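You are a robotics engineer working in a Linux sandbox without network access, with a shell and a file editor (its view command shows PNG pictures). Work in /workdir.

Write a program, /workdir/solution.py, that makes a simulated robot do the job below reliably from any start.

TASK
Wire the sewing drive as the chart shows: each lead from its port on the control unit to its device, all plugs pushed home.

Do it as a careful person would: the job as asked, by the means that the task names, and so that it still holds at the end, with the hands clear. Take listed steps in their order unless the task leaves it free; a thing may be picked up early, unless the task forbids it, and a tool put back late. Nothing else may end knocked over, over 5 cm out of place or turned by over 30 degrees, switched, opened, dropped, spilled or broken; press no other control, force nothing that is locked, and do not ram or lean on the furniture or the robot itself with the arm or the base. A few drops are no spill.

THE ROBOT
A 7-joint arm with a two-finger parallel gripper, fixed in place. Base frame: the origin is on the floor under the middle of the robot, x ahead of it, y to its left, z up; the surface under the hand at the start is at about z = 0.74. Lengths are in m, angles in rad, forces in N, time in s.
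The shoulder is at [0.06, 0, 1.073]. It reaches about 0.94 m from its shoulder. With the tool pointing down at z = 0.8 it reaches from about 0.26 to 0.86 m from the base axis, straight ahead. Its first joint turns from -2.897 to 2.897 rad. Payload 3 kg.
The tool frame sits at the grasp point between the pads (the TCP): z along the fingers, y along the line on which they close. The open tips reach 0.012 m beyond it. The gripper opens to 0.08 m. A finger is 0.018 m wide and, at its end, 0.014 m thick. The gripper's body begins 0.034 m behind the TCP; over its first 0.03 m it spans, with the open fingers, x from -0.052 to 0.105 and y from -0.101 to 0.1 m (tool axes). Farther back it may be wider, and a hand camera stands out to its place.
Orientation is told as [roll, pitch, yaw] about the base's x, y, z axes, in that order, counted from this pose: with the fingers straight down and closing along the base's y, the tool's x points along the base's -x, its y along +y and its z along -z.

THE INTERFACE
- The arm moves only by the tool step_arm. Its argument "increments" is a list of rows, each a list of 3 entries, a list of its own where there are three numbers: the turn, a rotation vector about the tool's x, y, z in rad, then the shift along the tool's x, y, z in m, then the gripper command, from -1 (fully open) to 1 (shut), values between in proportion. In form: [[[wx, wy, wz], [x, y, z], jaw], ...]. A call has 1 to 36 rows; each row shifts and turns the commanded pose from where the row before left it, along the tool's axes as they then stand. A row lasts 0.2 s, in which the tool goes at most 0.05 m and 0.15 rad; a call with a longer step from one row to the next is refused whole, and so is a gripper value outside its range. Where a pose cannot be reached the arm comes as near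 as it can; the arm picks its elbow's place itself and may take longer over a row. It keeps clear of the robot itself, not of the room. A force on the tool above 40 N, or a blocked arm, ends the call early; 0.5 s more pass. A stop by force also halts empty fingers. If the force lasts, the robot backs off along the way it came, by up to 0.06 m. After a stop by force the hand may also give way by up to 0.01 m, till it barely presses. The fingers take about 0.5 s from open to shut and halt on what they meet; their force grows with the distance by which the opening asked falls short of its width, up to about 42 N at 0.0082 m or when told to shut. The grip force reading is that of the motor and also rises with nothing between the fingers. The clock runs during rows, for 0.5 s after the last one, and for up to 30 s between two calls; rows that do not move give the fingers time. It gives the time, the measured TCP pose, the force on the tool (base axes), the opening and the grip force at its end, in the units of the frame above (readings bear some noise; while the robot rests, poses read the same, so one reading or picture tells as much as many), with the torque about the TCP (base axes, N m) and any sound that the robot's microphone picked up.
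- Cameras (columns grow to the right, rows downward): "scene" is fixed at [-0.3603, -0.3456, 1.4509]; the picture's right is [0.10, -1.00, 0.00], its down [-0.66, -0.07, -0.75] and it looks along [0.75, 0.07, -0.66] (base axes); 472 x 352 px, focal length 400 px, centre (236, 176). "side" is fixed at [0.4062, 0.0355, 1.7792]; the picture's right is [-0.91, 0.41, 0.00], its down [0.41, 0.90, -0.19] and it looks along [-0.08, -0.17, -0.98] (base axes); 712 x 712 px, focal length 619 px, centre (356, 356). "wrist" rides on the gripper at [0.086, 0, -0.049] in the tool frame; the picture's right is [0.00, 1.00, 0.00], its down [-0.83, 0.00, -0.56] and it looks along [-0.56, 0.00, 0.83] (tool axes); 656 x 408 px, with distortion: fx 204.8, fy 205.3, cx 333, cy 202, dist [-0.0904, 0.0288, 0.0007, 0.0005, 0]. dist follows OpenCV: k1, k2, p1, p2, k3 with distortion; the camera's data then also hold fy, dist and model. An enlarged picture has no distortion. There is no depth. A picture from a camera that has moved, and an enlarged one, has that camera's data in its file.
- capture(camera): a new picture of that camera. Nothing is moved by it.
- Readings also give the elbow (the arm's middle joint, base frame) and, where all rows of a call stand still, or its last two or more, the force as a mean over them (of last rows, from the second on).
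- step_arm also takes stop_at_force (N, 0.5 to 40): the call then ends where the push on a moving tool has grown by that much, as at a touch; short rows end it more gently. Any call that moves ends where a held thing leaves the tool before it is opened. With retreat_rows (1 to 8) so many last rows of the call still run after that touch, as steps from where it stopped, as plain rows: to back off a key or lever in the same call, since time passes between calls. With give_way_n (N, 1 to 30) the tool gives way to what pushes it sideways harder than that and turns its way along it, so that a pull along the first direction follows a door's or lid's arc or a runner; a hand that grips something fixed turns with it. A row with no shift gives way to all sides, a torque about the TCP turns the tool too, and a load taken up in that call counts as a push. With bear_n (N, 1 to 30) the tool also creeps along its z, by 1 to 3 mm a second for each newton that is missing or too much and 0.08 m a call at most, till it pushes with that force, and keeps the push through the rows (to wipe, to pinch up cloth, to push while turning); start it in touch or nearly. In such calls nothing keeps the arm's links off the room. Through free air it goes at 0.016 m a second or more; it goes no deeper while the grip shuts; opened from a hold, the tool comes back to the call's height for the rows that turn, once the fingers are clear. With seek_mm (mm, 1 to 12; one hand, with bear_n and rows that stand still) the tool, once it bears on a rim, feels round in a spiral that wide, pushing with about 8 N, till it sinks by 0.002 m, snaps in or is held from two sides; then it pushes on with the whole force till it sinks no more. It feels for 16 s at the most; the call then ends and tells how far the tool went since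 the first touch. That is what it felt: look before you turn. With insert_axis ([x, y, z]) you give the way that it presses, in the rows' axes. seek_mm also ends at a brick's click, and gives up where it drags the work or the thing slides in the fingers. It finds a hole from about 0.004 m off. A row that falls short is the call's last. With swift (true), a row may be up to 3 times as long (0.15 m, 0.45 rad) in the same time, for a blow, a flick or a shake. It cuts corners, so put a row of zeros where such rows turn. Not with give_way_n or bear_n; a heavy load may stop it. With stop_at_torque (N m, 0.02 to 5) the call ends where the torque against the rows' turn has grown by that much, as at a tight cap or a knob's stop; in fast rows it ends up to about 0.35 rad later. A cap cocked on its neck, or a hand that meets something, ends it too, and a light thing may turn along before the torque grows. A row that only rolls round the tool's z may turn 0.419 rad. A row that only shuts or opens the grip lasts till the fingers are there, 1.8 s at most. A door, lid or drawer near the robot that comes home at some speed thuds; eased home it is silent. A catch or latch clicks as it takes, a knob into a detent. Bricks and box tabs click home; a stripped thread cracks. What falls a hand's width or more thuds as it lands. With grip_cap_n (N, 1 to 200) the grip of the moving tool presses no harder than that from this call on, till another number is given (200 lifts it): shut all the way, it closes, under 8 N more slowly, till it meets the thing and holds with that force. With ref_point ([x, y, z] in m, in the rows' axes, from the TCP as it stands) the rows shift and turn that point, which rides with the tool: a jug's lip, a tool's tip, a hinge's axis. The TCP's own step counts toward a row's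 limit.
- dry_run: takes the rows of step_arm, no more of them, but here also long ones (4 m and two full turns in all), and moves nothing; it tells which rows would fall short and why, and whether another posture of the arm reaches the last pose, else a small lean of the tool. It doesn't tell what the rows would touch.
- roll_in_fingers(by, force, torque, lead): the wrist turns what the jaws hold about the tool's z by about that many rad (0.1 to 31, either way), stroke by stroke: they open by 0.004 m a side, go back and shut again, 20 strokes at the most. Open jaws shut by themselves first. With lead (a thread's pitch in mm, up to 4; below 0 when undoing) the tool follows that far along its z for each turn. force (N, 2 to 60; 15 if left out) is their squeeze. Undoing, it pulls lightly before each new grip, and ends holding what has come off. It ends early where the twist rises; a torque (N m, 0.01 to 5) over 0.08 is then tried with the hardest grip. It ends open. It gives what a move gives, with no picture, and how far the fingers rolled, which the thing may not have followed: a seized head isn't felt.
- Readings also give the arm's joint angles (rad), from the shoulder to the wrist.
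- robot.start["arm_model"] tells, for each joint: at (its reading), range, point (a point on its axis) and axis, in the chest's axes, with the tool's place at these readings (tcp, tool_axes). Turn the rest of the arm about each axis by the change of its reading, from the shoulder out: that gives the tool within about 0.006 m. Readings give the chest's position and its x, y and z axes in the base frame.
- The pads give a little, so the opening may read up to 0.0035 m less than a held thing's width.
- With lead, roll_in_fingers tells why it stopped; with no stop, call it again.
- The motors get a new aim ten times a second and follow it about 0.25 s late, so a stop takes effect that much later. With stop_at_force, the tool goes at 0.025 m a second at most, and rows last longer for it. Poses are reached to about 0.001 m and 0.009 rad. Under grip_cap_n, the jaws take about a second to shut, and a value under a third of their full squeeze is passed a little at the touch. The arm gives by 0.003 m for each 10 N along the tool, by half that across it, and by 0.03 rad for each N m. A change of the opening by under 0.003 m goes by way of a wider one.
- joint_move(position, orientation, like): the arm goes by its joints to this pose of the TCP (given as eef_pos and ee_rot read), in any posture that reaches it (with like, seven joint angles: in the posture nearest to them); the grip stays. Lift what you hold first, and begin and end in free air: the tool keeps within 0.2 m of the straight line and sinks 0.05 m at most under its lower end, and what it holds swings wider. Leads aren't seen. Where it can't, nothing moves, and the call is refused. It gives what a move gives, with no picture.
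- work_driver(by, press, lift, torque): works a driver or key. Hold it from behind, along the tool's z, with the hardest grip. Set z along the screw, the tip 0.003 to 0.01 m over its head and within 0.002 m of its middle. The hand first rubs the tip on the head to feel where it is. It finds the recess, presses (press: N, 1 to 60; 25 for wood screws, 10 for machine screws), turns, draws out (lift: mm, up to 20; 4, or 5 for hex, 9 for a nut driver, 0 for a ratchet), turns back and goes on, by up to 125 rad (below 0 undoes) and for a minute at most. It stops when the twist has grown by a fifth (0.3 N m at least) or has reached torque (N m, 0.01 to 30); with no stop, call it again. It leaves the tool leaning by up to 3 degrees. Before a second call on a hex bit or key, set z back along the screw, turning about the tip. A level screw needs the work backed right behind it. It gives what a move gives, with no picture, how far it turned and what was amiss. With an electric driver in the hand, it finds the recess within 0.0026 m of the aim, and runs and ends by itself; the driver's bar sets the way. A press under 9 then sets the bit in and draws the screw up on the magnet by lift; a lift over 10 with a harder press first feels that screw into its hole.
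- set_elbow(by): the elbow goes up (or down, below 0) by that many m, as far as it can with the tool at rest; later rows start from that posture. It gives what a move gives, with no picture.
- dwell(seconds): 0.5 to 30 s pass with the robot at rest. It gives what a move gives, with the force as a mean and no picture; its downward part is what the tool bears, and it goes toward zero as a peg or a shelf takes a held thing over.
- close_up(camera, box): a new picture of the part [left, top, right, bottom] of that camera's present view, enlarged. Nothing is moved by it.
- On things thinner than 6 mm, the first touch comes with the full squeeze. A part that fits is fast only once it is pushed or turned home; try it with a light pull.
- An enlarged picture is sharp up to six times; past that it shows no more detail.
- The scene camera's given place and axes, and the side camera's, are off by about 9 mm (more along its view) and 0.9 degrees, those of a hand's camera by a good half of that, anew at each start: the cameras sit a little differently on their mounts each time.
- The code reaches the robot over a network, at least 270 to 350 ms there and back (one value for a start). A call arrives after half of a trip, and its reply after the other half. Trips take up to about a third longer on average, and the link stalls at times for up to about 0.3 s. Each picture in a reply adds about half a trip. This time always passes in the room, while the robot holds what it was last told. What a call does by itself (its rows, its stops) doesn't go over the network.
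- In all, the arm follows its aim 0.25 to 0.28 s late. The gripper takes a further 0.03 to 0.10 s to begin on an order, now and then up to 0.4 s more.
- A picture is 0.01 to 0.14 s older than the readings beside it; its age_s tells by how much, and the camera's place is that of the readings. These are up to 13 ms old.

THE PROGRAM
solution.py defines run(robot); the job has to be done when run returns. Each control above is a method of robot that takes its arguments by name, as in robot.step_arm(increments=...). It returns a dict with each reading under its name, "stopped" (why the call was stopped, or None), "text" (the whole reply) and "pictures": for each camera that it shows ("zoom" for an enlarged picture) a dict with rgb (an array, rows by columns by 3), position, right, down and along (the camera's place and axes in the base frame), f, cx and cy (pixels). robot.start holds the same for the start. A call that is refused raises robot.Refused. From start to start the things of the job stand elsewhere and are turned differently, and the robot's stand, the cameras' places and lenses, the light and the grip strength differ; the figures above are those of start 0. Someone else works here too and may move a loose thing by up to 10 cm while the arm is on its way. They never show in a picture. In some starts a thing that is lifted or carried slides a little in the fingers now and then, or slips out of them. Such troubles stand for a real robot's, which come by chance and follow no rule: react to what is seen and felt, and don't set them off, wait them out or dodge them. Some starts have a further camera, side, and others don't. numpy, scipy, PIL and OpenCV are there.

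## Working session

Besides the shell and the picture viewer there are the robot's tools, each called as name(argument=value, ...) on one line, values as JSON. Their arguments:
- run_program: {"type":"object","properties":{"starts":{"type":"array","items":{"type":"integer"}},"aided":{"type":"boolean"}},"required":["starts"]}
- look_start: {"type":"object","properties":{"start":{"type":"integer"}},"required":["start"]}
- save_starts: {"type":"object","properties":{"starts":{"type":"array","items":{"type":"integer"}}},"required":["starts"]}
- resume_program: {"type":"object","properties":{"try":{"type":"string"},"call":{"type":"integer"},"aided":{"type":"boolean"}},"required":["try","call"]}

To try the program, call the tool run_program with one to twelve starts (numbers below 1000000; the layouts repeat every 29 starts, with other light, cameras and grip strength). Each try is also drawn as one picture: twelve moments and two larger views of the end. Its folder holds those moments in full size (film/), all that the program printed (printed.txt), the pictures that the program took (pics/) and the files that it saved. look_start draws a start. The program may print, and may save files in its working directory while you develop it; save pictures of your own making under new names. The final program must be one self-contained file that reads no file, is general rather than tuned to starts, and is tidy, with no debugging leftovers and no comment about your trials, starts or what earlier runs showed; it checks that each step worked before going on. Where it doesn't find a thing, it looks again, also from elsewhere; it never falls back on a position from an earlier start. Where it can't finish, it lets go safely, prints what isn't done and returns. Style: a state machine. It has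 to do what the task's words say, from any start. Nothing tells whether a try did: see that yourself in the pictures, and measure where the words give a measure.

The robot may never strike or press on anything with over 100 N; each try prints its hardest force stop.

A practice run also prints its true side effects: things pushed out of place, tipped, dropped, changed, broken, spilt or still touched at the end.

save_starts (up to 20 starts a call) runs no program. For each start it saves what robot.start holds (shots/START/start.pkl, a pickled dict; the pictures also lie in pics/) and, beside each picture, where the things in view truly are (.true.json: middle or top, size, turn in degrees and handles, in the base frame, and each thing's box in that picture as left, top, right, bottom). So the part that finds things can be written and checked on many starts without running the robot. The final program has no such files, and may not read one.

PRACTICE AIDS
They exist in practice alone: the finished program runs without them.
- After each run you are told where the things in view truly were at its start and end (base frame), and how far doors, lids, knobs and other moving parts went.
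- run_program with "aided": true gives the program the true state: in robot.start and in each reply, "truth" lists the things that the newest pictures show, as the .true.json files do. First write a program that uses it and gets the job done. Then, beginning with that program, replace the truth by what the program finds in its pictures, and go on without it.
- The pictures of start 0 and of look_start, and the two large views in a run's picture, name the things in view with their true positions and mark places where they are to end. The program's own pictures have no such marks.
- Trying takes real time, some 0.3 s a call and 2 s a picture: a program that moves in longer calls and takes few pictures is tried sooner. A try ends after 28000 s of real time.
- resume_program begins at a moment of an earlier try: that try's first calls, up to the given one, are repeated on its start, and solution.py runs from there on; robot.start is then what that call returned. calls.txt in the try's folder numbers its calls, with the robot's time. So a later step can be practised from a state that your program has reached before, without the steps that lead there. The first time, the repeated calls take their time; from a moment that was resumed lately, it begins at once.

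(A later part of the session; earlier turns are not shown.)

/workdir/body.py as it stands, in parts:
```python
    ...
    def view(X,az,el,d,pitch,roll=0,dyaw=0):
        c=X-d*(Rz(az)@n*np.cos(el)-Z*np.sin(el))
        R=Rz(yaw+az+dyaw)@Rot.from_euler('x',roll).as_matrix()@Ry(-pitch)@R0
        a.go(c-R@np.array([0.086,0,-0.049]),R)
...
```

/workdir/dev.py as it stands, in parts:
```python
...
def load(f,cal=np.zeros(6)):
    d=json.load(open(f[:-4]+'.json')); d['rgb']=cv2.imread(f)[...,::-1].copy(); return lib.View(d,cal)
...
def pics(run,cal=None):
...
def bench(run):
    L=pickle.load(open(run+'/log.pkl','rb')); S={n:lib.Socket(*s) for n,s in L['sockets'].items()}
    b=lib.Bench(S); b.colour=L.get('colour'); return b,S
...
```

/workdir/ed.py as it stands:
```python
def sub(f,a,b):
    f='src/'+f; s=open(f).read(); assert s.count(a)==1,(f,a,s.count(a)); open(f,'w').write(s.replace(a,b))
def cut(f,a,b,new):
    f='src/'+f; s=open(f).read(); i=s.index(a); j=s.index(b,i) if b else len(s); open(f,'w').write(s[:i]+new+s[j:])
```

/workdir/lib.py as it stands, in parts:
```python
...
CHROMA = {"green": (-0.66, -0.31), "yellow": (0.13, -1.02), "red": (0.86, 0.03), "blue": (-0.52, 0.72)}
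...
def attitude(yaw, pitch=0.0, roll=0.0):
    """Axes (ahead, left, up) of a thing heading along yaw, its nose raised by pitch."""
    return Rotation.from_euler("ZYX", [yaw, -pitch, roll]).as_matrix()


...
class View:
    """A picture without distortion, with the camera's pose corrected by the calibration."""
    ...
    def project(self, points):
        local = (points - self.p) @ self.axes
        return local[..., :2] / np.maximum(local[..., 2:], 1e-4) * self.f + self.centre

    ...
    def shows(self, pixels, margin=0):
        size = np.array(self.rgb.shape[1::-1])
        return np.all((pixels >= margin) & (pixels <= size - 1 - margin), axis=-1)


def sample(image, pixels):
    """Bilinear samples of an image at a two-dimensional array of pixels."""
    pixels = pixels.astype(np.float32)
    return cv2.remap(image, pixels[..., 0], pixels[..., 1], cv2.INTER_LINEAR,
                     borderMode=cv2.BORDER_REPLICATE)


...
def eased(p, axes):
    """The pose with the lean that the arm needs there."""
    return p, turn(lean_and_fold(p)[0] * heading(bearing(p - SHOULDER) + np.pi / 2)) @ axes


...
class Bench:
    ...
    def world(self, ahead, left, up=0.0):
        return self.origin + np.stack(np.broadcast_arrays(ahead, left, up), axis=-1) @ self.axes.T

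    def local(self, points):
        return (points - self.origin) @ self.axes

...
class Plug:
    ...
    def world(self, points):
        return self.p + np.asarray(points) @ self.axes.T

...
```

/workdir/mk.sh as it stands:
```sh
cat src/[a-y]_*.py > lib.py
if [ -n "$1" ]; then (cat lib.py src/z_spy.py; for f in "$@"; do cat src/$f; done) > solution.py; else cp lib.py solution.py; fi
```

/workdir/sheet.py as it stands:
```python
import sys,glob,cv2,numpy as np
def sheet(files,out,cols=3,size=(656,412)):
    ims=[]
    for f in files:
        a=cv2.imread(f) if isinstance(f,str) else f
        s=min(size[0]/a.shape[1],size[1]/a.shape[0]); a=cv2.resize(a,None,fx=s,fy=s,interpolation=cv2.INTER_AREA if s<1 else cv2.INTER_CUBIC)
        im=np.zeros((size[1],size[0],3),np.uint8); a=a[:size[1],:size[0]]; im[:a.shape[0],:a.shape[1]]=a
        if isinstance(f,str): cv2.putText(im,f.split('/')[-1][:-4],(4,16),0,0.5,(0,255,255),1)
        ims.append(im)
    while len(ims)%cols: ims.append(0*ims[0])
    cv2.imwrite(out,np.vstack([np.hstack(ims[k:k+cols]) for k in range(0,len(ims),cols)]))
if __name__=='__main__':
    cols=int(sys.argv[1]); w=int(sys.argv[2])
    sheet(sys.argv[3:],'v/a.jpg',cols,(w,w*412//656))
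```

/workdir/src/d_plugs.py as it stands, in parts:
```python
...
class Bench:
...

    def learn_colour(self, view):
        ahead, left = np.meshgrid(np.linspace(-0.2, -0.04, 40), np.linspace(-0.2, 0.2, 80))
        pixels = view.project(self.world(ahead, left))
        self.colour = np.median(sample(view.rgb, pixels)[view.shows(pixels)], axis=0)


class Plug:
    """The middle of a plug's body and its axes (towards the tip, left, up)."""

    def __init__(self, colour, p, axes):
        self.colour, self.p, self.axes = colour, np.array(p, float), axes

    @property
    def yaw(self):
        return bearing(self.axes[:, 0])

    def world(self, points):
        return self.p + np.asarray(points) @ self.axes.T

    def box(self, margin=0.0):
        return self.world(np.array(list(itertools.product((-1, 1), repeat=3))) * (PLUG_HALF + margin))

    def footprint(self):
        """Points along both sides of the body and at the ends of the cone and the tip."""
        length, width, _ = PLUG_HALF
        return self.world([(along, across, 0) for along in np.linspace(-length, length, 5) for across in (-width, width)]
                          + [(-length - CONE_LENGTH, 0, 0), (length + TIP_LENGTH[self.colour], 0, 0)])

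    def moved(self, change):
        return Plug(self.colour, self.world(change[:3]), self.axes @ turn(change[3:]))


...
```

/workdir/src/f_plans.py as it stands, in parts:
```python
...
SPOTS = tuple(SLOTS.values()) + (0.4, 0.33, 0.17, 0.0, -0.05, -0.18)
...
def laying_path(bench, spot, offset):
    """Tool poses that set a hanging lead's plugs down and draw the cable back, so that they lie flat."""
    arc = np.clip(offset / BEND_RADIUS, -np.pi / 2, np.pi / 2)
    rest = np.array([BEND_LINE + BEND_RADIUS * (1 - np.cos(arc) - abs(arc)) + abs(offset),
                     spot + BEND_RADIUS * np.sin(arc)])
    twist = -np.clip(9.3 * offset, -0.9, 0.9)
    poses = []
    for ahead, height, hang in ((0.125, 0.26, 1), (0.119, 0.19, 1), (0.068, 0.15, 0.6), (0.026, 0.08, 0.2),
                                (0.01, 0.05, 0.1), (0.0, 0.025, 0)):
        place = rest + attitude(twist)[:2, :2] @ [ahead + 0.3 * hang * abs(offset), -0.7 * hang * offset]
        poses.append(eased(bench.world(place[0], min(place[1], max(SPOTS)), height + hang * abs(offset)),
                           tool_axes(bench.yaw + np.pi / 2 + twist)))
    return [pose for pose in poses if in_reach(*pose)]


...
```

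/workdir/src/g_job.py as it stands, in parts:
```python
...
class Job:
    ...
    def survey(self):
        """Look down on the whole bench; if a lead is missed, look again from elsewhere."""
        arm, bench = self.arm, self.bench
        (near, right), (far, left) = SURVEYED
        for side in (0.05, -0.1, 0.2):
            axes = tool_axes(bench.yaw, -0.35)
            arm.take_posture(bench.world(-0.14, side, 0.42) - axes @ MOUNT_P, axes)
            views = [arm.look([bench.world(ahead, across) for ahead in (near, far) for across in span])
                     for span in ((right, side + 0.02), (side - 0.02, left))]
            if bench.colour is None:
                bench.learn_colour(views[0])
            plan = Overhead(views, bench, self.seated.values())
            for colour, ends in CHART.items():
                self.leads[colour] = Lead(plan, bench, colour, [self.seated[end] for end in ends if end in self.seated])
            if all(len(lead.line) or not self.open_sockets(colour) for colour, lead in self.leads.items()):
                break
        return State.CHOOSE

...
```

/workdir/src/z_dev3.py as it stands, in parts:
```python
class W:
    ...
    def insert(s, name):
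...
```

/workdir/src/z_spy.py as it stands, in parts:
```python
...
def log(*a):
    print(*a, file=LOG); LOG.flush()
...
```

```bash
cd /workdir; cat src/c_sockets.py; cat src/z_dev5.py src/z_spy.py src/z_x2.py src/z_fault.py; cat /tmp/off.py /tmp/ov2.py /tmp/sum.sh lg.sh
```

```text
# ---------------------------------------------------------------- seeing the sockets

class Socket:
    """The middle of a socket's plate and the heading along which a plug goes in."""

    def __init__(self, p, yaw):
        self.p, self.yaw = np.array(p, float), float(yaw)

    def on_face(self, across, up):
        left = heading(self.yaw + np.pi / 2)
        return self.p + np.asarray(across)[..., None] * left + np.asarray(up)[..., None] * UP

    def corners(self, scale=1.0):
        signs = np.array([[-1, -1], [1, -1], [1, 1], [-1, 1]])
        return self.on_face(*(signs * PLATE_HALF * scale).T)


def find_plates(view, z):
    """Places, at height z, of light four-sided plates with a dark hole in the middle."""
    grey = cv2.GaussianBlur(view.rgb.astype(np.float32).mean(2), (0, 0), 0.6)
    places = []
    for level in np.geomspace(20, 245, 30):
        contours, tree = cv2.findContours((grey > level).astype(np.uint8), cv2.RETR_CCOMP,
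                                          cv2.CHAIN_APPROX_NONE)
        for hole, links in zip(contours, [] if tree is None else tree[0]):
            if links[3] < 0:
                continue
            rim = contours[links[3]]
            outer, inner = cv2.moments(rim), cv2.moments(hole)
            area = outer["m00"]
            if area < 50 or not 0.03 < inner["m00"] / area < 0.45:
                continue
            middle = np.array([outer["m10"], outer["m01"]]) / area
            hole_middle = np.array([inner["m10"], inner["m01"]]) / inner["m00"]
            if (norm(middle - hole_middle) > 0.09 * np.sqrt(area)
                    or area < 0.88 * cv2.contourArea(cv2.convexHull(rim))):
                continue
            place = view.on_level(middle, z)
            ray = view.rays(middle)
            depth = (place - view.p) @ view.axes[:, 2]
            size = np.sqrt(area / norm(ray[:2])) * depth / view.f
            if 0.0145 < size < 0.026 and all(norm(place - other) > 0.01 for other in places):
                places.append(place)
    return places


def find_ports(plates):
    """The control unit's ports among plates: four in a line, evenly spaced."""
    plates = np.reshape(plates, (-1, 3))
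    for left, right in itertools.permutations(plates, 2):
        yaw = bearing(left - right) - np.pi / 2
        ports = np.linspace(left, right, len(PORTS))
        if (abs(norm(left - right) / (3 * PORT_PITCH) - 1) < 0.18 and heading(yaw) @ left > 0
                and norm(plates[:, None] - ports).min(0).max() < 0.005):
            return {name: Socket(p, yaw) for name, p in zip(PORTS, ports)}
    return None


def measure_plate(view, socket, reach):
    """Pixels of a plate's corners, sought within reach of where they are expected, or None."""
    cell = 1e-4
    half = (PLATE_HALF / cell).round().astype(int)
    margin = 15
    extent = half + margin + int(reach / cell)
    across, up = np.meshgrid(*(np.arange(-e, e + 1) * cell for e in extent))
    grey = view.rgb.astype(np.float32).mean(2)
    patch = np.log(sample(grey, view.project(socket.on_face(across, up))) + 10)
    pattern = np.zeros(2 * (half[::-1] + margin) + 1, np.float32)
    pattern[margin:-margin, margin:-margin] = 1
    x, y = half + margin
    pattern[y - 35:y + 36, x - 40:x + 41] = 0
    _, match, _, corner = cv2.minMaxLoc(cv2.matchTemplate(patch, pattern, cv2.TM_CCOEFF_NORMED))
    if match < 0.5:
        return None
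    middle = np.array(corner) + half + margin
    patch = cv2.GaussianBlur(np.exp(patch), (0, 0), 2)
    lines = {}
    for axis, side in itertools.product((0, 1), (-1, 1)):
        slope = -side * np.gradient(patch, axis=1 - axis)
        slope = slope if axis == 0 else slope.T
        places = middle[1 - axis] + np.arange(-half[1 - axis] + 25, half[1 - axis] - 24, 5)
        first = middle[axis] + side * half[axis] - margin
        edge = np.array([first + peak(slope[k, first:first + 2 * margin + 1]) for k in places])
        line = np.polyfit(places, edge, 1)
        if np.std(edge - np.polyval(line, places)) > 1.2:
            return None
        lines[axis, side] = line
    found = []
    for sx, sy in ((-1, -1), (1, -1), (1, 1), (-1, 1)):
        (a, b), (c, d) = lines[0, sx], lines[1, sy]
        x = (a * d + b) / (1 - a * c)
        found.append([x, c * x + d])
    pixels = view.project(socket.on_face(*((np.array(found) - extent) * cell).T))
    return pixels if view.shows(pixels, 2).all() else None


def adjust(sightings, sockets, correction, scale=1.0):
    """Fit the camera's correction and the sockets to (view, socket name, corner pixels) triples.

    With a scale of 0 the pixels stand for the plates' middles.
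    Returns the correction, the sockets and each sighting's misfit in pixels."""
    devices = [name for name in sockets if name not in PORTS]
    unit = np.mean([sockets[name].p for name in PORTS], axis=0)
    guess = np.r_[correction, unit, sockets["A"].yaw,
                  np.ravel([np.r_[sockets[name].p[:2], sockets[name].yaw] for name in devices])]
    spread = np.r_[[0.01] * 3, [0.02] * 3, [0.03, 0.03, 0.03, 0.2], [0.03, 0.03, 0.2] * len(devices)]

    def unpack(x):
        control = Socket(x[6:9], x[9])
        found = {name: Socket(control.on_face((1.5 - k) * PORT_PITCH, 0.0), x[9])
                 for k, name in enumerate(PORTS)}
        for name, (px, py, yaw) in zip(devices, x[10:].reshape(-1, 3)):
            found[name] = Socket([px, py, x[8]], yaw)
        return found

    def misfit(x):
        corners = {name: socket.corners(scale) for name, socket in unpack(x).items()}
        for view in {view for view, _, _ in sightings}:
            view.correct(x[:6])
        errors = [(view.project(corners[name]) - pixels).ravel() for view, name, pixels in sightings]
        return np.concatenate(errors + [0.3 * (x - guess) / spread])

    x = least_squares(misfit, guess, x_scale=spread, loss="soft_l1", f_scale=0.7).x
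    errors = misfit(x)[:8 * len(sightings)].reshape(-1, 8)
    return x[:6], unpack(x), np.sqrt(np.mean(errors ** 2, axis=1))


def guess_direction(picture):
    """Bearing of the green and blue things that a fixed camera shows within the arm's reach."""
    view = View(picture)
    logs = np.log(cv2.GaussianBlur(view.rgb, (0, 0), 0.8).astype(np.float32) + 8)
    r, g, b = np.moveaxis(logs - np.median(logs - logs.mean(2, keepdims=True), axis=(0, 1)), 2, 0)
    rows, columns = np.nonzero((g - np.maximum(r, b) > 0.25) | ((b - r > 0.7) & (b - g > 0.3)))
    places = view.on_level(np.c_[columns, rows], NOMINAL_TABLE_Z)
    places = places[norm(places[:, :2]) < 0.7]
    return bearing(np.median(places, axis=0)) if len(places) > 10 else 0.0

import traceback
_fit=fit_plug; _plan=plan_carries
JOB=None
def fit_plug(view,bench,guess,spread,reach,usable=None):
    p,met=_fit(view,bench,guess,spread,reach,usable)
    if not isinstance(view,Overhead):
        log('    fit',guess.colour,'met %.2f'%met,'at',(bench.local(p.p)*1e3).round(1),'d',((p.p-guess.p)@guess.axes*1e3).round(1),'rot',turn_vector(bench.axes.T@p.axes).round(3))
        T=[t for t in (JOB.robot.truth or []) if t['name']==guess.colour+' plug']
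        if T:
            t=min(T,key=lambda t:norm(np.array(t['centre'])-p.p)); log('      truth',(bench.local(np.array(t['centre']))*1e3).round(1),t['tilt'])
    return p,met
_hang=hangs_on_hand
def hangs_on_hand(*a):
    r=_hang(*a)
    if r: log('HANGS')
    return r
def plan_carries(leads,ready,movable,taken,care):
    r=_plan(leads,ready,movable,taken,care)
    log('    plan ready',[l.colour for l in ready],'stuck',[l.colour for l in leads if l not in movable],r and [(l.colour,s) for l,s in r]); return r
class Dev(Job):
    def step(s,state):
        log('STATE',state.name,s.robot.n)
        try: r=getattr(s,state.name.lower())()
        except (Trouble,s.robot.Refused) as e:
            log('TROUBLE',state.name,e); (state is State.CHOOSE and s.troubles>5) or print('T',s.robot.n,state.name,e); s.troubles+=1; r=State.RECOVER
        b=s.bench
        if r is State.CHOOSE:
            pickle.dump(dict(cal=s.arm.correction, colour=b.colour, sockets={n:(k.p,k.yaw) for n,k in s.sockets.items()}), open('log.pkl','wb'))
            for c,L in s.leads.items():
                if s.open_sockets(c): log('    lead',c,[(*(b.local(p.p)[:2]*1e3).round().astype(int).tolist(),round(np.degrees(wrap(p.yaw-b.yaw)))) for p in L.plugs],'bend',len(L.line) and (L.line[np.argmin(np.abs(L.offsets))]*1e3).round().tolist(),'len',len(L.line)*2,{k:v for k,v in L.hidden.items() if k!=c})
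        if r is State.PINCH_CABLE: log('    carry',s.lead.colour,b.local(s.path[-1][0]).round(3),'handle',s.handle.place.round(3),round(np.degrees(s.handle.yaw)),'s',round(s.handle.offset,3))
        if r is State.GRASP_PLUG: log('    take',s.plug.colour,s.target,(b.local(s.plug.p)*1e3).round())
        if r in (State.PUSH_HOME,): log('    gap',round(s.gap()*1e3,1))
        return r
def run(robot):
    global JOB
    JOB=Dev(Spy(robot)); log('shoulder?')
    try: JOB.run()
    except Exception: log(traceback.format_exc()); raise
    log('END',len(JOB.seated),'troubles',JOB.troubles,'calls',JOB.robot.n); print('END',len(JOB.seated),JOB.troubles,JOB.robot.n)

import pickle, time
LOG = open('log.txt', 'w')
def log(*a):
    print(*a, file=LOG); LOG.flush()
class Spy:
    def __init__(s, robot):
        s._r = robot; s.start = robot.start
        if 'wrist' not in s.start.get('pictures',{}):
            r=robot.dwell(seconds=0.5); s.start=dict(r); s.start['pictures']=robot.capture(camera='wrist')['pictures']
        pass; s.Refused = robot.Refused; s.n = 0; s.truth=None
    def __getattr__(s, name):
        fn = getattr(s._r, name)
        def call(**kw):
            try: r = fn(**kw)
            except s.Refused as e:
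                log('   REFUSED', name, e); raise
            s.n += 1
            if 'truth' in r and r.get('pictures'): s.truth = r['truth']
            if 'eef_pos' in r:
                extra = [l for l in r['text'].split('\n') if l.split(':')[0] not in ('time','eef_pos','ee_rot','force','ft_torque','width','grasp_force','joint angles','elbow',"joints allow a turn about the tool's z of",'chest position','chest axes')]
                log('   #%d %s t=%s p=%s q=%s F=%s w=%s %s' % (s.n, name, r['time'], r['eef_pos'], np.round(r['joint angles'],2).tolist(), r['force'], r['width'], extra or ''))
            elif 'pictures' in r:
                for c, p in r['pictures'].items():
                    pickle.dump((s.n, c, {k: v for k, v in p.items() if k != 'rgb'}, cv2.imencode('.png', np.asarray(p['rgb'])[..., ::-1])[1], r.get('truth')), PICS); PICS.flush()
                log('   #%d %s %s' % (s.n, name, kw.get('camera')))
            return r
        return call
PICS = open('pics.pkl', 'wb')
import random
RNG=random.Random()
PATHS={'old':((0.125, 0.26, 1), (0.119, 0.19, 1), (0.068, 0.15, 0.6), (0.026, 0.08, 0.2),(0.01, 0.05, 0.1), (0.0, 0.025, 0)),
 'new':((0.18,0.26,1),(0.175,0.2,1),(0.12,0.172,0.85),(0.07,0.14,0.55),(0.027,0.085,0.2),(0.01,0.05,0.1),(0.0,0.025,0))}
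VAR='old'
def laying_path(bench, spot, offset):
    global VAR
    VAR=RNG.choice(['old','new'])
    arc = np.clip(offset / BEND_RADIUS, -np.pi / 2, np.pi / 2)
    rest = np.array([BEND_LINE + BEND_RADIUS * (1 - np.cos(arc) - abs(arc)) + abs(offset), spot + BEND_RADIUS * np.sin(arc)])
    twist = -np.clip(9.3 * offset, -0.9, 0.9)
    poses = []
    for ahead, height, hang in PATHS[VAR]:
        place = rest + attitude(twist)[:2, :2] @ [ahead + 0.3 * hang * abs(offset), -0.7 * hang * offset]
        poses.append(eased(bench.world(min(place[0],-0.035), min(place[1], max(SPOTS)), height + hang * abs(offset)), tool_axes(bench.yaw + np.pi / 2 + twist)))
    return [pose for pose in poses if in_reach(*pose)]
class X(Dev):
    extra=None; last=None; count=collections.Counter()
    def choose(s):
        b=s.bench
        if s.last:
            c,var,spot,off,n=s.last; L=s.leads[c]; s.last=None
            bad=len(L.plugs)==2 and max(abs(wrap(p.yaw-b.yaw)) for p in L.plugs)>1.4 or (len(L.plugs)==2 and not L.whole)
            log('RESULT',var,c,s.count[c],spot,round(off,3),n,'BAD' if bad else 'ok',[(*(b.local(p.p)[:2]*1e3).round().astype(int).tolist(),round(np.degrees(wrap(p.yaw-b.yaw)))) for p in L.plugs],len(L.line)*2)
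            if bad: return State.DONE
        if s.carries>18: return State.DONE
        if s.extra is None:
            r=Job.choose(s)
            if r is State.PINCH_CABLE: return r
            s.extra=[(c,sp) for c in ('red','green','red','green','yellow') for sp in (0.4,SLOTS[c])]
        if not s.extra: return State.DONE
        c,spot=s.extra.pop(0); s.lead=s.leads[c]
        s.handle=choose_handle(b,s.lead,s.crowd(s.lead),s.missed,0.0)
        if not s.handle: return State.DONE
        s.path=laying_path(b,spot,s.handle.offset)
        return State.PINCH_CABLE
    def lay_down(s):
        s.arm.travel(*s.path[0])
        s.robot.capture(camera='wrist')
        c=s.lead.colour; s.count[c]+=1
        s.last=(c,VAR,round(float(s.bench.local(s.path[-1][0])[1]),2),s.handle.offset,s.robot.n)
        s.arm.glide(s.path[:-1] or s.path, step=0.02)
        s.robot.capture(camera='wrist')
        return State.RELEASE_LEAD
    def finish(s): s.let_go()
def run(robot):
    global JOB
    JOB=X(Spy(robot))
    try: JOB.run()
    except Exception: log(traceback.format_exc()); raise
import random
_get=Spy.__getattr__
RNG=None; LEFT=3
def _getattr(s,name):
    call=_get(s,name)
    if name!='step_arm': return call
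    def faulty(**kw):
        global RNG,LEFT
        if RNG is None: RNG=random.Random(int(np.asarray(s.start['pictures']['wrist']['rgb']).sum())+SEED)
        rows=kw['increments']; a=JOB.arm
        if LEFT and len(kw)==1 and rows[0][2]>0.99 and a.width>0.002 and len(rows)>4 and RNG.random()<(P_CABLE if a.width<0.01 else P_PLUG):
            k=RNG.randrange(len(rows)//4,len(rows)); LEFT-=1; z=[0,0,0]
            log('FAULT',s.n,'cable' if a.width<0.01 else 'plug')
            r=call(increments=rows[:min(k,32)]+[[z,z,0.25]]*2)
            log('    dropped at',JOB.bench.local(np.array(r['eef_pos'])).round(3))
            r=dict(call(increments=[[z,z,1.0]]*2)); r['stopped']='slip'; return r
        return call(**kw)
    return faulty
Spy.__getattr__=_getattr
SEED=0; P_CABLE=0.07; P_PLUG=0.07
import sys; sys.path.insert(0,'/workdir')
import dev,lib,numpy as np,collections,time
for a in sys.argv[1:]:
    run,n,*seated=a.split(':'); run='runs/'+run.replace('/','_start'); n=int(n)-1; P=dev.pics(run); b,S=dev.bench(run)
    j=lib.Job.__new__(lib.Job); j.bench=b; j.sockets=S; j.awkward=set(); j.missed=[]; j.lays=collections.Counter(); j.drags=collections.Counter(); j.spreads=0; j.carries=0; j.handle=j.path=None
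    j.seated={}
    for s in seated: j.seated[s]=j.plug_at(s,0)
    t=time.time(); plan=lib.Overhead([P[n],P[n+1]],b,j.seated.values())
    j.leads={c:lib.Lead(plan,b,c,[j.seated[e] for e in lib.CHART[c] if e in j.seated]) for c in lib.COLOURS}
    print(a,[(c,len(L.line)*2,L.whole,len(L.plugs)) for c,L in j.leads.items()])
    try: r=j.choose()
    except lib.Trouble as e: print(e); continue
    print('  ',r,j.lead.colour,j.handle,j.path and [(b.local(p).round(3).tolist(),round(lib.wrap(lib.bearing(-a[:,0])-b.yaw),2)) for p,a in j.path],round(time.time()-t,1))
import sys; sys.path.insert(0,'/workdir')
import dev,lib,cv2,numpy as np
from sheet import sheet
ims=[]
for a in sys.argv[1:]:
    run,ws=a.split(':'); run='runs/'+run.replace('/','_start'); P=dev.pics(run); b,S=dev.bench(run)
    pairs=[(n,n+1) for n in sorted(P) if n+1 in P and b.local(P[n].p)[2]>0.35]
    for w in ws.split(','):
        n,c=pairs[int(w[1:])] if w[0]=='i' else min(pairs,key=lambda p:abs(p[0]-int(w)))
        o=lib.Overhead([P[n],P[c]],b,[]); im=o.rgb[::-1,::-1,::-1].copy(); cv2.putText(im,'%s %d'%(a.split(':')[0],n),(4,360),0,0.8,(0,255,255),2); ims.append(im)
sheet(ims,'v/a.jpg',2 if len(ims)<=6 else 3,(720,296) if len(ims)<=6 else (560,230))
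for d in $(ls -d runs/$1_* | sort -t t -k3 -n); do echo "$(basename $d) clicks $(grep -c 'snap\|click' $d/log.txt) carries $(grep -c 'STATE CARRY' $d/log.txt) spreads $(grep -c 'STATE SPREAD' $d/log.txt) feel $(grep -c 'first touch\|spiral' $d/log.txt) leant $(grep -c leant $d/log.txt) refused $(grep -c REFUSED $d/log.txt) $(grep END $d/log.txt)"; grep TROUBLE $d/log.txt; done
# lg.sh run from to : log between calls
awk -v a=$2 -v b=$3 '{ if (match($0,/^   #[0-9]+/)) { n=substr($0,5,RLENGTH-4)+0 } if (n>=a && n<=b) print }' runs/$1/log.txt | sed 's/step_arm //' | cut -c1-${4:-230}
```

```bash
cd /workdir; cat > /tmp/e8.py <<'E'
from ed import *
sub('f_plans.py','''    for ahead, height, hang in ((0.125, 0.26, 1), (0.119, 0.19, 1), (0.068, 0.15, 0.6), (0.026, 0.08, 0.2),
                                (0.01, 0.05, 0.1), (0.0, 0.025, 0)):
        place = rest + attitude(twist)[:2, :2] @ [ahead + 0.3 * hang * abs(offset), -0.7 * hang * offset]
        poses.append(eased(bench.world(place[0], min(place[1], max(SPOTS)), height + hang * abs(offset)),
''','''    for ahead, height, hang in ((0.18, 0.26, 1), (0.175, 0.2, 1), (0.12, 0.172, 0.85), (0.07, 0.14, 0.55),
                                (0.027, 0.085, 0.2), (0.01, 0.05, 0.1), (0.0, 0.025, 0)):
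        place = rest + attitude(twist)[:2, :2] @ [ahead + 0.3 * hang * abs(offset), -0.7 * hang * offset]
        poses.append(eased(bench.world(*np.minimum(place, [-0.035, max(SPOTS)]), height + hang * abs(offset)),
''')
E
PYTHONPATH=. python3 /tmp/e8.py; sh mk.sh
python3 - <<'E'
import pickle,glob,numpy as np
for f in sorted(glob.glob('shots/*/start.pkl'),key=lambda s:int(s.split('/')[1])):
    s=pickle.load(open(f,'rb')); w=np.asarray(s['pictures']['wrist']['rgb']); 
    print(f.split('/')[1], np.percentile(w.reshape(-1,3),[50,90],axis=0).astype(int).tolist(), round((w.min(2)>250).mean(),2), 'side' in s['pictures'])
E
cat dev.py; cat /tmp/lab.py
```

```text
0 [[127, 120, 106], [151, 145, 141]] 0.0 True
1 [[107, 113, 109], [192, 183, 178]] 0.0 True
2 [[135, 135, 122], [183, 174, 164]] 0.0 True
3 [[132, 136, 113], [181, 174, 158]] 0.0 True
4 [[124, 128, 121], [164, 168, 165]] 0.0 True
5 [[128, 135, 126], [165, 170, 165]] 0.0 True
6 [[139, 133, 126], [209, 194, 184]] 0.0 True
7 [[110, 109, 100], [198, 180, 166]] 0.0 True
8 [[133, 138, 130], [184, 181, 165]] 0.0 True
9 [[95, 84, 77], [146, 130, 119]] 0.0 True
10 [[122, 127, 126], [169, 164, 159]] 0.0 True
11 [[158, 145, 128], [201, 195, 183]] 0.0 True
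12 [[168, 143, 122], [240, 193, 167]] 0.0 True
13 [[154, 148, 135], [201, 195, 185]] 0.0 True
14 [[125, 122, 116], [210, 191, 167]] 0.0 True
15 [[114, 115, 112], [223, 201, 185]] 0.0 True
16 [[104, 112, 104], [162, 161, 148]] 0.0 True
17 [[116, 121, 120], [174, 179, 182]] 0.0 True
18 [[125, 129, 124], [171, 173, 168]] 0.0 True
19 [[160, 149, 131], [229, 212, 202]] 0.0 True
20 [[114, 112, 104], [207, 182, 162]] 0.0 True
21 [[155, 153, 140], [235, 223, 200]] 0.0 True
22 [[128, 136, 129], [169, 169, 169]] 0.0 True
23 [[148, 157, 159], [239, 233, 213]] 0.01 True
24 [[118, 127, 132], [157, 160, 161]] 0.0 True
25 [[140, 137, 125], [207, 203, 188]] 0.0 True
26 [[131, 132, 130], [224, 209, 197]] 0.0 True
27 [[115, 124, 122], [171, 175, 170]] 0.0 True
28 [[129, 123, 105], [188, 174, 152]] 0.0 True
63 [[224, 224, 212], [255, 255, 255]] 0.18 True
100 [[106, 106, 98], [172, 161, 149]] 0.0 True
101 [[164, 150, 127], [220, 206, 184]] 0.0 True
102 [[115, 110, 103], [195, 175, 157]] 0.0 True
103 [[172, 157, 135], [254, 235, 216]] 0.0 True
104 [[122, 126, 114], [168, 170, 158]] 0.0 True
105 [[124, 129, 126], [216, 206, 180]] 0.0 True
106 [[103, 105, 100], [176, 165, 153]] 0.0 True
107 [[117, 125, 123], [196, 193, 182]] 0.0 True
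108 [[130, 123, 103], [172, 155, 139]] 0.0 True
109 [[110, 110, 104], [174, 166, 157]] 0.0 True
110 [[107, 102, 90], [153, 141, 126]] 0.0 True
111 [[137, 146, 142], [189, 189, 179]] 0.0 True
112 [[130, 130, 127], [180, 170, 162]] 0.0 True
113 [[134, 135, 124], [171, 171, 162]] 0.0 True
114 [[134, 128, 116], [187, 185, 180]] 0.0 True
115 [[147, 151, 148], [200, 198, 200]] 0.0 True
116 [[163, 159, 146], [245, 223, 203]] 0.0 True
117 [[141, 135, 120], [198, 184, 167]] 0.0 True
118 [[134, 147, 151], [224, 224, 217]] 0.0 True
import json,glob,cv2,numpy as np,pickle
import lib
def load(f,cal=np.zeros(6)):
    d=json.load(open(f[:-4]+'.json')); d['rgb']=cv2.imread(f)[...,::-1].copy(); return lib.View(d,cal)
def zooms(run): return sorted(glob.glob(run+'/pics/*zoom.png'),key=lambda f:int(f.split('/')[-1].split('_')[0]))
def pics(run,cal=None):
    if cal is None:
        try: cal=pickle.load(open(run+'/log.pkl','rb'))['cal']
        except Exception: cal=np.zeros(6)
    out={};f=open(run+'/pics.pkl','rb')
    while True:
        try: n,c,d,png,truth=pickle.load(f)
        except Exception: break
        d['rgb']=cv2.imdecode(png,1)[...,::-1].copy(); v=lib.View(d,cal if d['rgb'].shape[1]==656 else np.zeros(6)); v.truth=truth; out[n]=v
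    return out
def bench(run):
    L=pickle.load(open(run+'/log.pkl','rb')); S={n:lib.Socket(*s) for n,s in L['sockets'].items()}
    b=lib.Bench(S); b.colour=L.get('colour'); return b,S
def show(run,ns,cols=3,w=560,out='v/a.jpg'):
    from sheet import sheet
    P=pics(run);ims=[]
    for n in ns:
        im=P[n].rgb[...,::-1].copy();cv2.putText(im,str(n),(4,22),0,0.8,(0,255,255),2);ims.append(im)
    sheet(ims,out,cols,(w,w*412//656))
def showall(run,sel,cols=5,size=(400,300)):
    from sheet import sheet
    P=pics(run);ims=[]
    for n in P:
        if sel(n,P[n]):
            im=P[n].rgb[...,::-1].copy();cv2.putText(im,str(n),(4,22),0,0.8,(0,255,255),2);ims.append(im)
    sheet(ims,'v/a.jpg',cols,size)
import sys; sys.path.insert(0,'/workdir')
import dev,lib,cv2,numpy as np
from sheet import sheet
ims=[]
COL=np.array([[0,0,0],[0,255,0],[0,255,255],[0,0,255],[255,0,0],[128,128,128]],np.uint8)
for a in sys.argv[1:]:
    run,ws=a.split(':'); run='runs/'+run.replace('/','_start'); P=dev.pics(run); b,S=dev.bench(run)
    pairs=[(n,n+1) for n in sorted(P) if n+1 in P and b.local(P[n].p)[2]>0.35]
    for w in ws.split(','):
        n,c=pairs[int(w[1:])] if w[0]=='i' else min(pairs,key=lambda p:abs(p[0]-int(w)))
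        o=lib.Overhead([P[n],P[c]],b,[]); im=o.rgb[::-1,::-1,::-1].copy(); cv2.putText(im,'%s %d'%(a.split(':')[0],n),(4,360),0,0.8,(0,255,255),2); ims.append(im)
        ims.append(COL[o.labels][::-1,::-1].copy())
sheet(ims,'v/a.jpg',2,(720,296))
```

```bash
cd /workdir; python3 /tmp/lab.py 022/63:i0,i7,i11; python3 -c "
import dev; b,S=dev.bench('runs/022_start63'); print(b.colour)"; grep -c . runs/022_start63/log.txt; grep 'TROUBLE\|END' runs/022_start63/log.txt | head -30
```

```text
[255. 255. 254.]
1715
TROUBLE CHOOSE a lead is out of sight or out of reach
TROUBLE CHOOSE a lead is out of sight or out of reach
TROUBLE CHOOSE a lead is out of sight or out of reach
END 6 troubles 4 calls 1115
```

View /workdir/v/a.jpg

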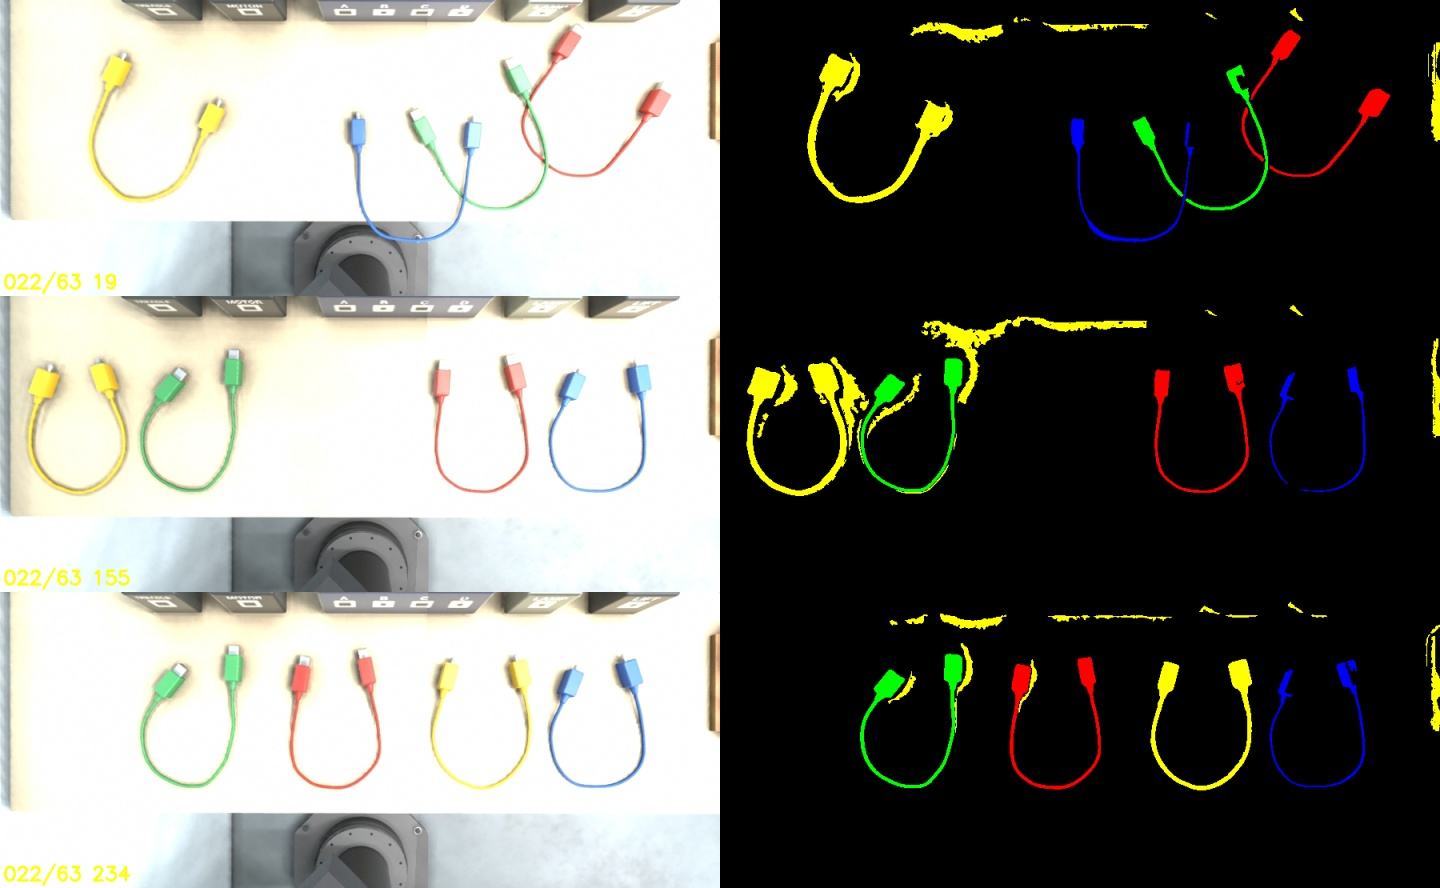

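```bash
cd /workdir; cat > /tmp/bc.py <<'E'
import sys; sys.path.insert(0,'/workdir')
import dev,lib,cv2,numpy as np,glob,pickle
def first_pair(run):
    b,S=dev.bench(run); cal=pickle.load(open(run+'/log.pkl','rb'))['cal']; f=open(run+'/pics.pkl','rb'); out=[]
    while len(out)<2:
        n,c,d,png,truth=pickle.load(f)
        if b.local(np.array(d['position']))[2]>0.35:
            d['rgb']=cv2.imdecode(png,1)[...,::-1].copy(); out.append(lib.View(d,cal))
    return b,out
if __name__=='__main__':
  for run in sorted(glob.glob('runs/02[012]_*')):
    try: b,V=first_pair(run)
    except Exception as e: continue
    ahead,left=np.meshgrid(np.linspace(-0.2,-0.01,60),np.linspace(-0.3,0.4,200))
    px=[]
    for v in V:
        p=v.project(b.world(ahead,left)); px.append(lib.sample(v.rgb,p)[v.shows(p)])
    px=np.vstack(px).astype(float); ok=(px.max(1)<245)&(px.min(1)>0.65*px.max(1))
    new=np.median(px[ok],axis=0)
    ch=lambda c:np.log(c[[0,2]]/c[1]).round(3)
    print(run[5:],b.colour,ch(b.colour),new,ch(new),ok.mean().round(2))
E
python3 /tmp/bc.py
```

```text
020_start0 [171. 160. 138.] [ 0.066 -0.148] [150. 140. 120.] [ 0.069 -0.154] 0.94
020_start11 [225.  206.  175.5] [ 0.088 -0.16 ] [190. 176. 147.] [ 0.077 -0.18 ] 0.74
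020_start15 [197. 175. 149.] [ 0.118 -0.161] [184. 164. 138.] [ 0.115 -0.173] 0.93
020_start18 [185. 172. 149.] [ 0.073 -0.144] [164. 154. 131.] [ 0.063 -0.162] 0.94
020_start19 [234. 209. 179.] [ 0.113 -0.155] [193. 173. 146.] [ 0.109 -0.17 ] 0.7
020_start21 [221. 204. 171.] [ 0.08  -0.176] [202. 185. 151.] [ 0.088 -0.203] 0.93
020_start27 [185. 174. 149.] [ 0.061 -0.155] [163. 154. 129.] [ 0.057 -0.177] 0.94
020_start28 [196. 180. 154.] [ 0.085 -0.156] [164. 152. 128.] [ 0.076 -0.172] 0.93
020_start6 [240. 222. 199.] [ 0.078 -0.109] [199. 185. 163.] [ 0.073 -0.127] 0.68
020_start8 [205. 198. 167.] [ 0.035 -0.17 ] [182. 176. 146.] [ 0.034 -0.187] 0.93
021_start37 [171. 151. 122.] [ 0.124 -0.213] [141. 125.  98.] [ 0.12  -0.243] 0.92
021_start39 [176. 161. 133.] [ 0.089 -0.191] [158. 144. 118.] [ 0.093 -0.199] 0.94
021_start41 [186. 176. 149.] [ 0.055 -0.167] [164. 156. 130.] [ 0.05  -0.182] 0.93
021_start42 [173. 152. 126.] [ 0.129 -0.188] [162. 144. 117.] [ 0.118 -0.208] 0.93
021_start43 [186. 173. 151.] [ 0.072 -0.136] [172. 161. 138.] [ 0.066 -0.154] 0.94
021_start45 [146. 137. 121.] [ 0.064 -0.124] [145. 137. 119.] [ 0.057 -0.141] 0.93
021_start46 [197. 183. 158.] [ 0.074 -0.147] [179. 167. 141.] [ 0.069 -0.169] 0.94
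021_start47 [188. 182. 162.] [ 0.032 -0.116] [161. 157. 138.] [ 0.025 -0.129] 0.94
021_start49 [199. 183. 149.] [ 0.084 -0.206] [176. 162. 128.] [ 0.083 -0.236] 0.93
021_start50 [209. 196. 162.] [ 0.064 -0.191] [187. 179. 144.] [ 0.044 -0.218] 0.93
021_start57 [170. 152. 130.] [ 0.112 -0.156] [145. 131. 110.] [ 0.102 -0.175] 0.93
021_start58 [214. 186. 151.] [ 0.14  -0.208] [188. 165. 132.] [ 0.13  -0.223] 0.88
022_start37 [171. 151. 122.] [ 0.124 -0.213] [141. 125.  98.] [ 0.12  -0.243] 0.92
022_start43 [186. 173. 151.] [ 0.072 -0.136] [172. 161. 138.] [ 0.066 -0.154] 0.94
022_start49 [200. 184. 150.] [ 0.083 -0.204] [176. 162. 128.] [ 0.083 -0.236] 0.93
022_start50 [209. 196. 162.] [ 0.064 -0.191] [187. 178. 144.] [ 0.049 -0.212] 0.93
022_start57 [169. 150. 129.] [ 0.119 -0.151] [145. 131. 110.] [ 0.102 -0.175] 0.93
022_start59 [209. 189. 160.] [ 0.101 -0.167] [167. 150. 124.] [ 0.107 -0.19 ] 0.93
022_start60 [230. 219. 192.] [ 0.049 -0.132] [207. 198. 171.] [ 0.044 -0.147] 0.74
022_start61 [249. 219. 178.] [ 0.128 -0.207] [188. 164. 130.] [ 0.137 -0.232] 0.62
022_start62 [196. 172. 148.] [ 0.131 -0.15 ] [175. 155. 129.] [ 0.121 -0.184] 0.94
022_start63 [255. 255. 254.] [ 0.    -0.004] [205. 195. 169.] [ 0.05  -0.143] 0.04
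022_start64 [205. 186. 155.] [ 0.097 -0.182] [193. 175. 146.] [ 0.098 -0.181] 0.94
022_start65 [176. 163. 136.] [ 0.077 -0.181] [173. 160. 132.] [ 0.078 -0.192] 0.95
```

```bash
cd /workdir; cat > /tmp/e9.py <<'E'
from ed import *
cut('d_plugs.py','    def learn_colour','\n\nclass Plug','''    def learn_colour(self, views):
        """The bench top's colour, from pixels that are neither burnt out nor on a lead."""
        points = self.world(*np.meshgrid(np.linspace(-0.2, -0.01, 60), np.linspace(-0.3, 0.4, 200)))
        colours = np.vstack([sample(view.rgb, view.project(points))[view.shows(view.project(points))] for view in views])
        plain = (colours.max(1) < 245) & (colours.min(1) > 0.65 * colours.max(1))
        self.colour = np.median(colours[plain] if plain.sum() > 50 else colours, axis=0)
''')
sub('g_job.py','bench.learn_colour(views[0])','bench.learn_colour(views)')
E
cat ed.py; PYTHONPATH=. python3 /tmp/e9.py; sh mk.sh; sed -n 15,32p src/d_plugs.py; cat /tmp/reg.py
sed -i 's/^    for w in ws.split/    b.learn_colour([P[k] for k in pairs[0]])\n    for w in ws.split/' /tmp/lab.py; python3 /tmp/lab.py 022/63:i0,i7,i11
```

```text
def sub(f,a,b):
    f='src/'+f; s=open(f).read(); assert s.count(a)==1,(f,a,s.count(a)); open(f,'w').write(s.replace(a,b))
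def cut(f,a,b,new):
    f='src/'+f; s=open(f).read(); i=s.index(a); j=s.index(b,i) if b else len(s); open(f,'w').write(s[:i]+new+s[j:])
        return self.origin + np.stack(np.broadcast_arrays(ahead, left, up), axis=-1) @ self.axes.T

    def local(self, points):
        return (points - self.origin) @ self.axes

    def learn_colour(self, views):
        """The bench top's colour, from pixels that are neither burnt out nor on a lead."""
        points = self.world(*np.meshgrid(np.linspace(-0.2, -0.01, 60), np.linspace(-0.3, 0.4, 200)))
        colours = np.vstack([sample(view.rgb, view.project(points))[view.shows(view.project(points))] for view in views])
        plain = (colours.max(1) < 245) & (colours.min(1) > 0.65 * colours.max(1))
        self.colour = np.median(colours[plain] if plain.sum() > 50 else colours, axis=0)


class Plug:
    """The middle of a plug's body and its axes (towards the tip, left, up)."""

    def __init__(self, colour, p, axes):
        self.colour, self.p, self.axes = colour, np.array(p, float), axes
import sys,glob; sys.path.insert(0,'/workdir')
import os; os.environ['OMP_NUM_THREADS']='1'; os.environ['OPENBLAS_NUM_THREADS']='1'
import dev,lib,numpy as np,cv2
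cv2.setNumThreads(1)
from lib import *
from multiprocessing import Pool
def f(run):
    try: P=dev.pics(run); b,S=dev.bench(run)
    except Exception: return [],[]
    pairs=[n for n in sorted(P) if n+1 in P and b.local(P[n].p)[2]>0.35][:8:4]; E=[];bad=[]
    for n in pairs:
        o=Overhead([P[n],P[n+1]],b,[]); T=(P[n].truth or [])+(P[n+1].truth or [])
        for c in COLOURS:
            L=Lead(o,b,c,[]); ts=[np.array(t['centre']) for t in T if t['name']==c+' plug']
            if len(L.plugs)!=2 or not L.whole: bad.append((run[5:],n,c,len(L.plugs),len(L.line)*2))
            E+=[(COLOURS.index(c),min(norm((p.p-t)[:2]) for t in ts)) for p in L.plugs if ts]
    return E,bad
R=Pool(2).map(f,sorted(sum([glob.glob('runs/%s*'%a) for a in sys.argv[1:]],[])))
E=np.array(sum([r[0] for r in R],[]))
for i,c in enumerate(COLOURS): print(c,(E[:,0]==i).sum(),(np.percentile(E[E[:,0]==i,1],[50,95,100])*1e3).round(1))
print(sum([r[1] for r in R],[]))
```

View /workdir/v/a.jpg

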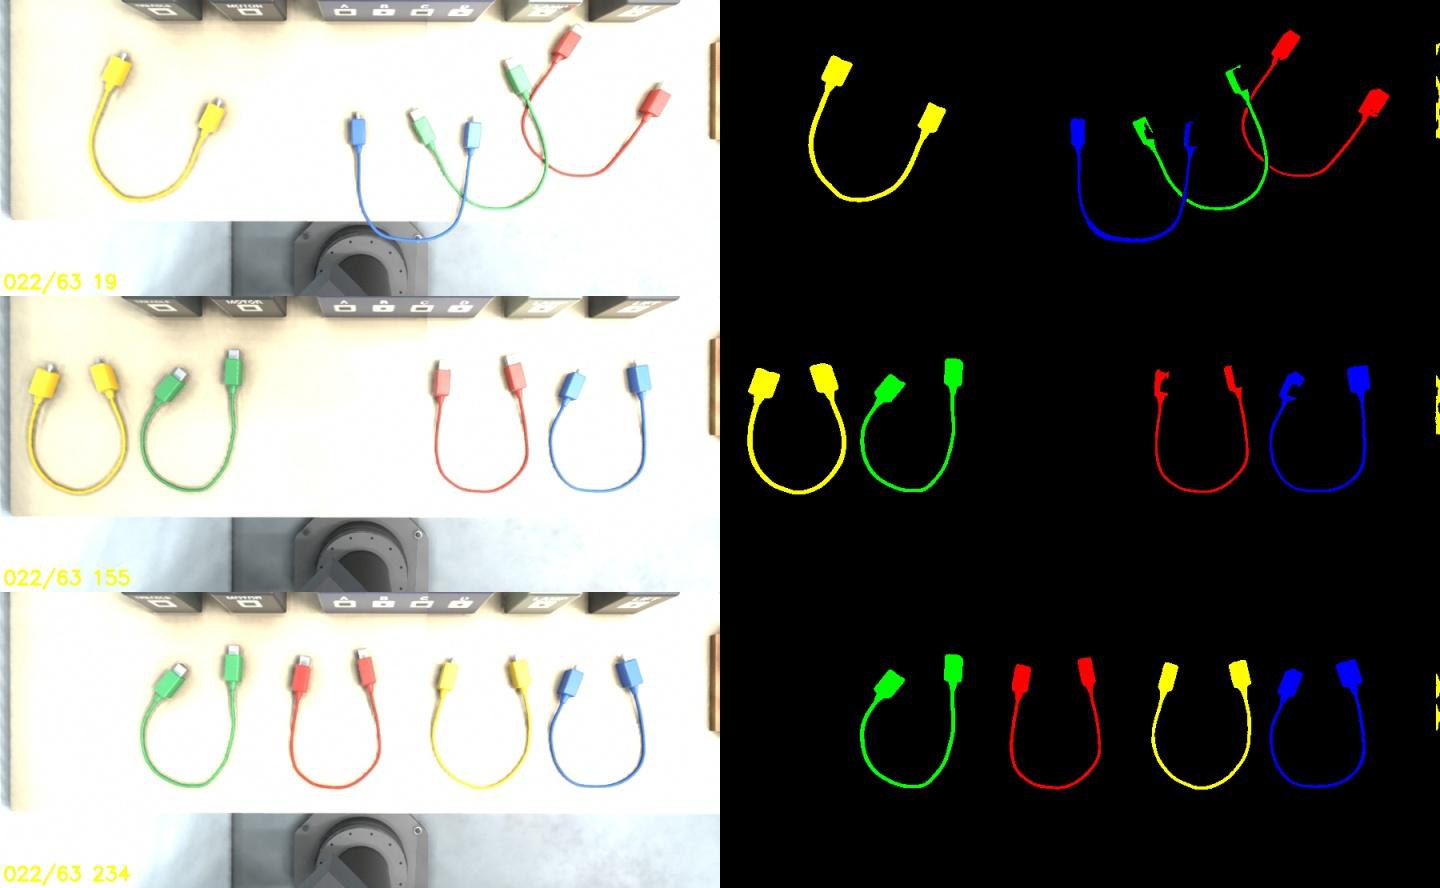

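```bash
cd /workdir; cat > /tmp/px.py <<'E'
import sys; sys.path.insert(0,'/workdir')
import dev,lib,cv2,numpy as np
run='runs/022_start63'; P=dev.pics(run); b,S=dev.bench(run)
pairs=[(n,n+1) for n in sorted(P) if n+1 in P and b.local(P[n].p)[2]>0.35]
b.learn_colour([P[k] for k in pairs[0]]); print(b.colour)
white=np.log(b.colour[[0,2]]/b.colour[1])-[0.085,-0.17]
for i in (0,7,8):
  for n in pairs[i]:
    v=P[n]
    for t in v.truth:
        if t['name'].endswith(' plug'):
            p=v.project(np.array(t['centre'])+[0,0,0.008])
            if not v.shows(p,3): continue
            c=t['name'].split()[0]; rgb=cv2.blur(v.rgb,(3,3))[int(p[1]),int(p[0])].astype(float)
            lg=np.log((rgb+4)/(b.colour+4)); ch=lg[[0,2]]-lg[1]
            C=np.array(lib.CHROMA[c]); x,y=C/(C@C)
            Cw=C+[0.085,-0.17]; xw,yw=Cw/(Cw@Cw); chw=ch+[0.085,-0.17]
            print(n,c,rgb,'bench-rel %.2f %.2f'%(ch@[x,y],ch@[-y,x]),'white-rel %.2f %.2f'%(chw@[xw,yw],chw@[-yw,xw]))
for name,pt in (('floor',(-0.3,-0.3)),('floor',(-0.3,0.1)),('floor',(-0.3,0.3)),('unit',(0.01,0.0)),('bench',(-0.1,0.1))):
    for n in pairs[0]:
        v=P[n];p=v.project(b.world(*pt))
        if v.shows(p,3):
            rgb=cv2.blur(v.rgb,(3,3))[int(p[1]),int(p[0])].astype(float); lg=np.log((rgb+4)/(b.colour+4)); ch=lg[[0,2]]-lg[1]
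            C=np.array(lib.CHROMA['blue']); x,y=C/(C@C); print(name,rgb,'%.2f %.2f'%(ch@[x,y],ch@[-y,x]))
E
python3 /tmp/px.py
```

```text
[205. 195. 169.]
19 green [207. 254. 227.] bench-rel 0.29 -0.18 white-rel 0.29 0.00
19 green [213. 254. 237.] bench-rel 0.23 -0.22 white-rel 0.22 -0.02
19 red [254. 167. 156.] bench-rel 0.42 0.07 white-rel 0.48 -0.03
19 red [255. 184. 176.] bench-rel 0.32 0.10 white-rel 0.38 -0.02
19 blue [147. 206. 254.] bench-rel 0.57 0.12 white-rel 0.46 0.17
19 blue [212. 254. 254.] bench-rel 0.28 0.11 white-rel 0.09 0.19
20 yellow [255. 255.  91.] bench-rel 0.83 -0.15 white-rel 0.85 -0.12
20 yellow [255. 255.  89.] bench-rel 0.85 -0.16 white-rel 0.86 -0.13
20 blue [139. 194. 255.] bench-rel 0.62 0.07 white-rel 0.52 0.11
155 red [255. 193. 180.] bench-rel 0.26 0.07 white-rel 0.34 -0.05
155 red [254. 195. 183.] bench-rel 0.25 0.08 white-rel 0.32 -0.05
155 blue [185. 245. 254.] bench-rel 0.37 0.18 white-rel 0.22 0.26
155 blue [165. 233. 255.] bench-rel 0.46 0.20 white-rel 0.33 0.29
156 green [108. 215. 140.] bench-rel 1.06 -0.07 white-rel 1.03 -0.08
156 green [105. 213. 135.] bench-rel 1.09 -0.05 white-rel 1.08 -0.07
156 yellow [255. 254.  83.] bench-rel 0.91 -0.16 white-rel 0.91 -0.13
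156 yellow [255. 255.  86.] bench-rel 0.88 -0.16 white-rel 0.89 -0.13
174 red [254. 188. 175.] bench-rel 0.29 0.07 white-rel 0.36 -0.05
174 red [255. 192. 181.] bench-rel 0.27 0.09 white-rel 0.34 -0.04
174 blue [181. 239. 255.] bench-rel 0.40 0.16 white-rel 0.25 0.23
174 blue [160. 228. 254.] bench-rel 0.49 0.20 white-rel 0.36 0.28
175 green [118. 237. 153.] bench-rel 1.07 -0.07 white-rel 1.05 -0.08
175 green [117. 237. 151.] bench-rel 1.09 -0.06 white-rel 1.07 -0.08
175 yellow [255. 255.  94.] bench-rel 0.80 -0.15 white-rel 0.82 -0.12
175 yellow [255. 254.  96.] bench-rel 0.77 -0.14 white-rel 0.80 -0.11
floor [254. 254. 255.] 0.16 -0.05
floor [90. 93. 94.] 0.19 -0.03
floor [92. 94. 96.] 0.19 -0.04
floor [233. 252. 255.] 0.22 0.02
unit [170. 166. 163.] 0.13 -0.06
unit [157. 153. 151.] 0.13 -0.06
bench [254. 255. 254.] 0.16 -0.04
bench [255. 254. 254.] 0.16 -0.05
```

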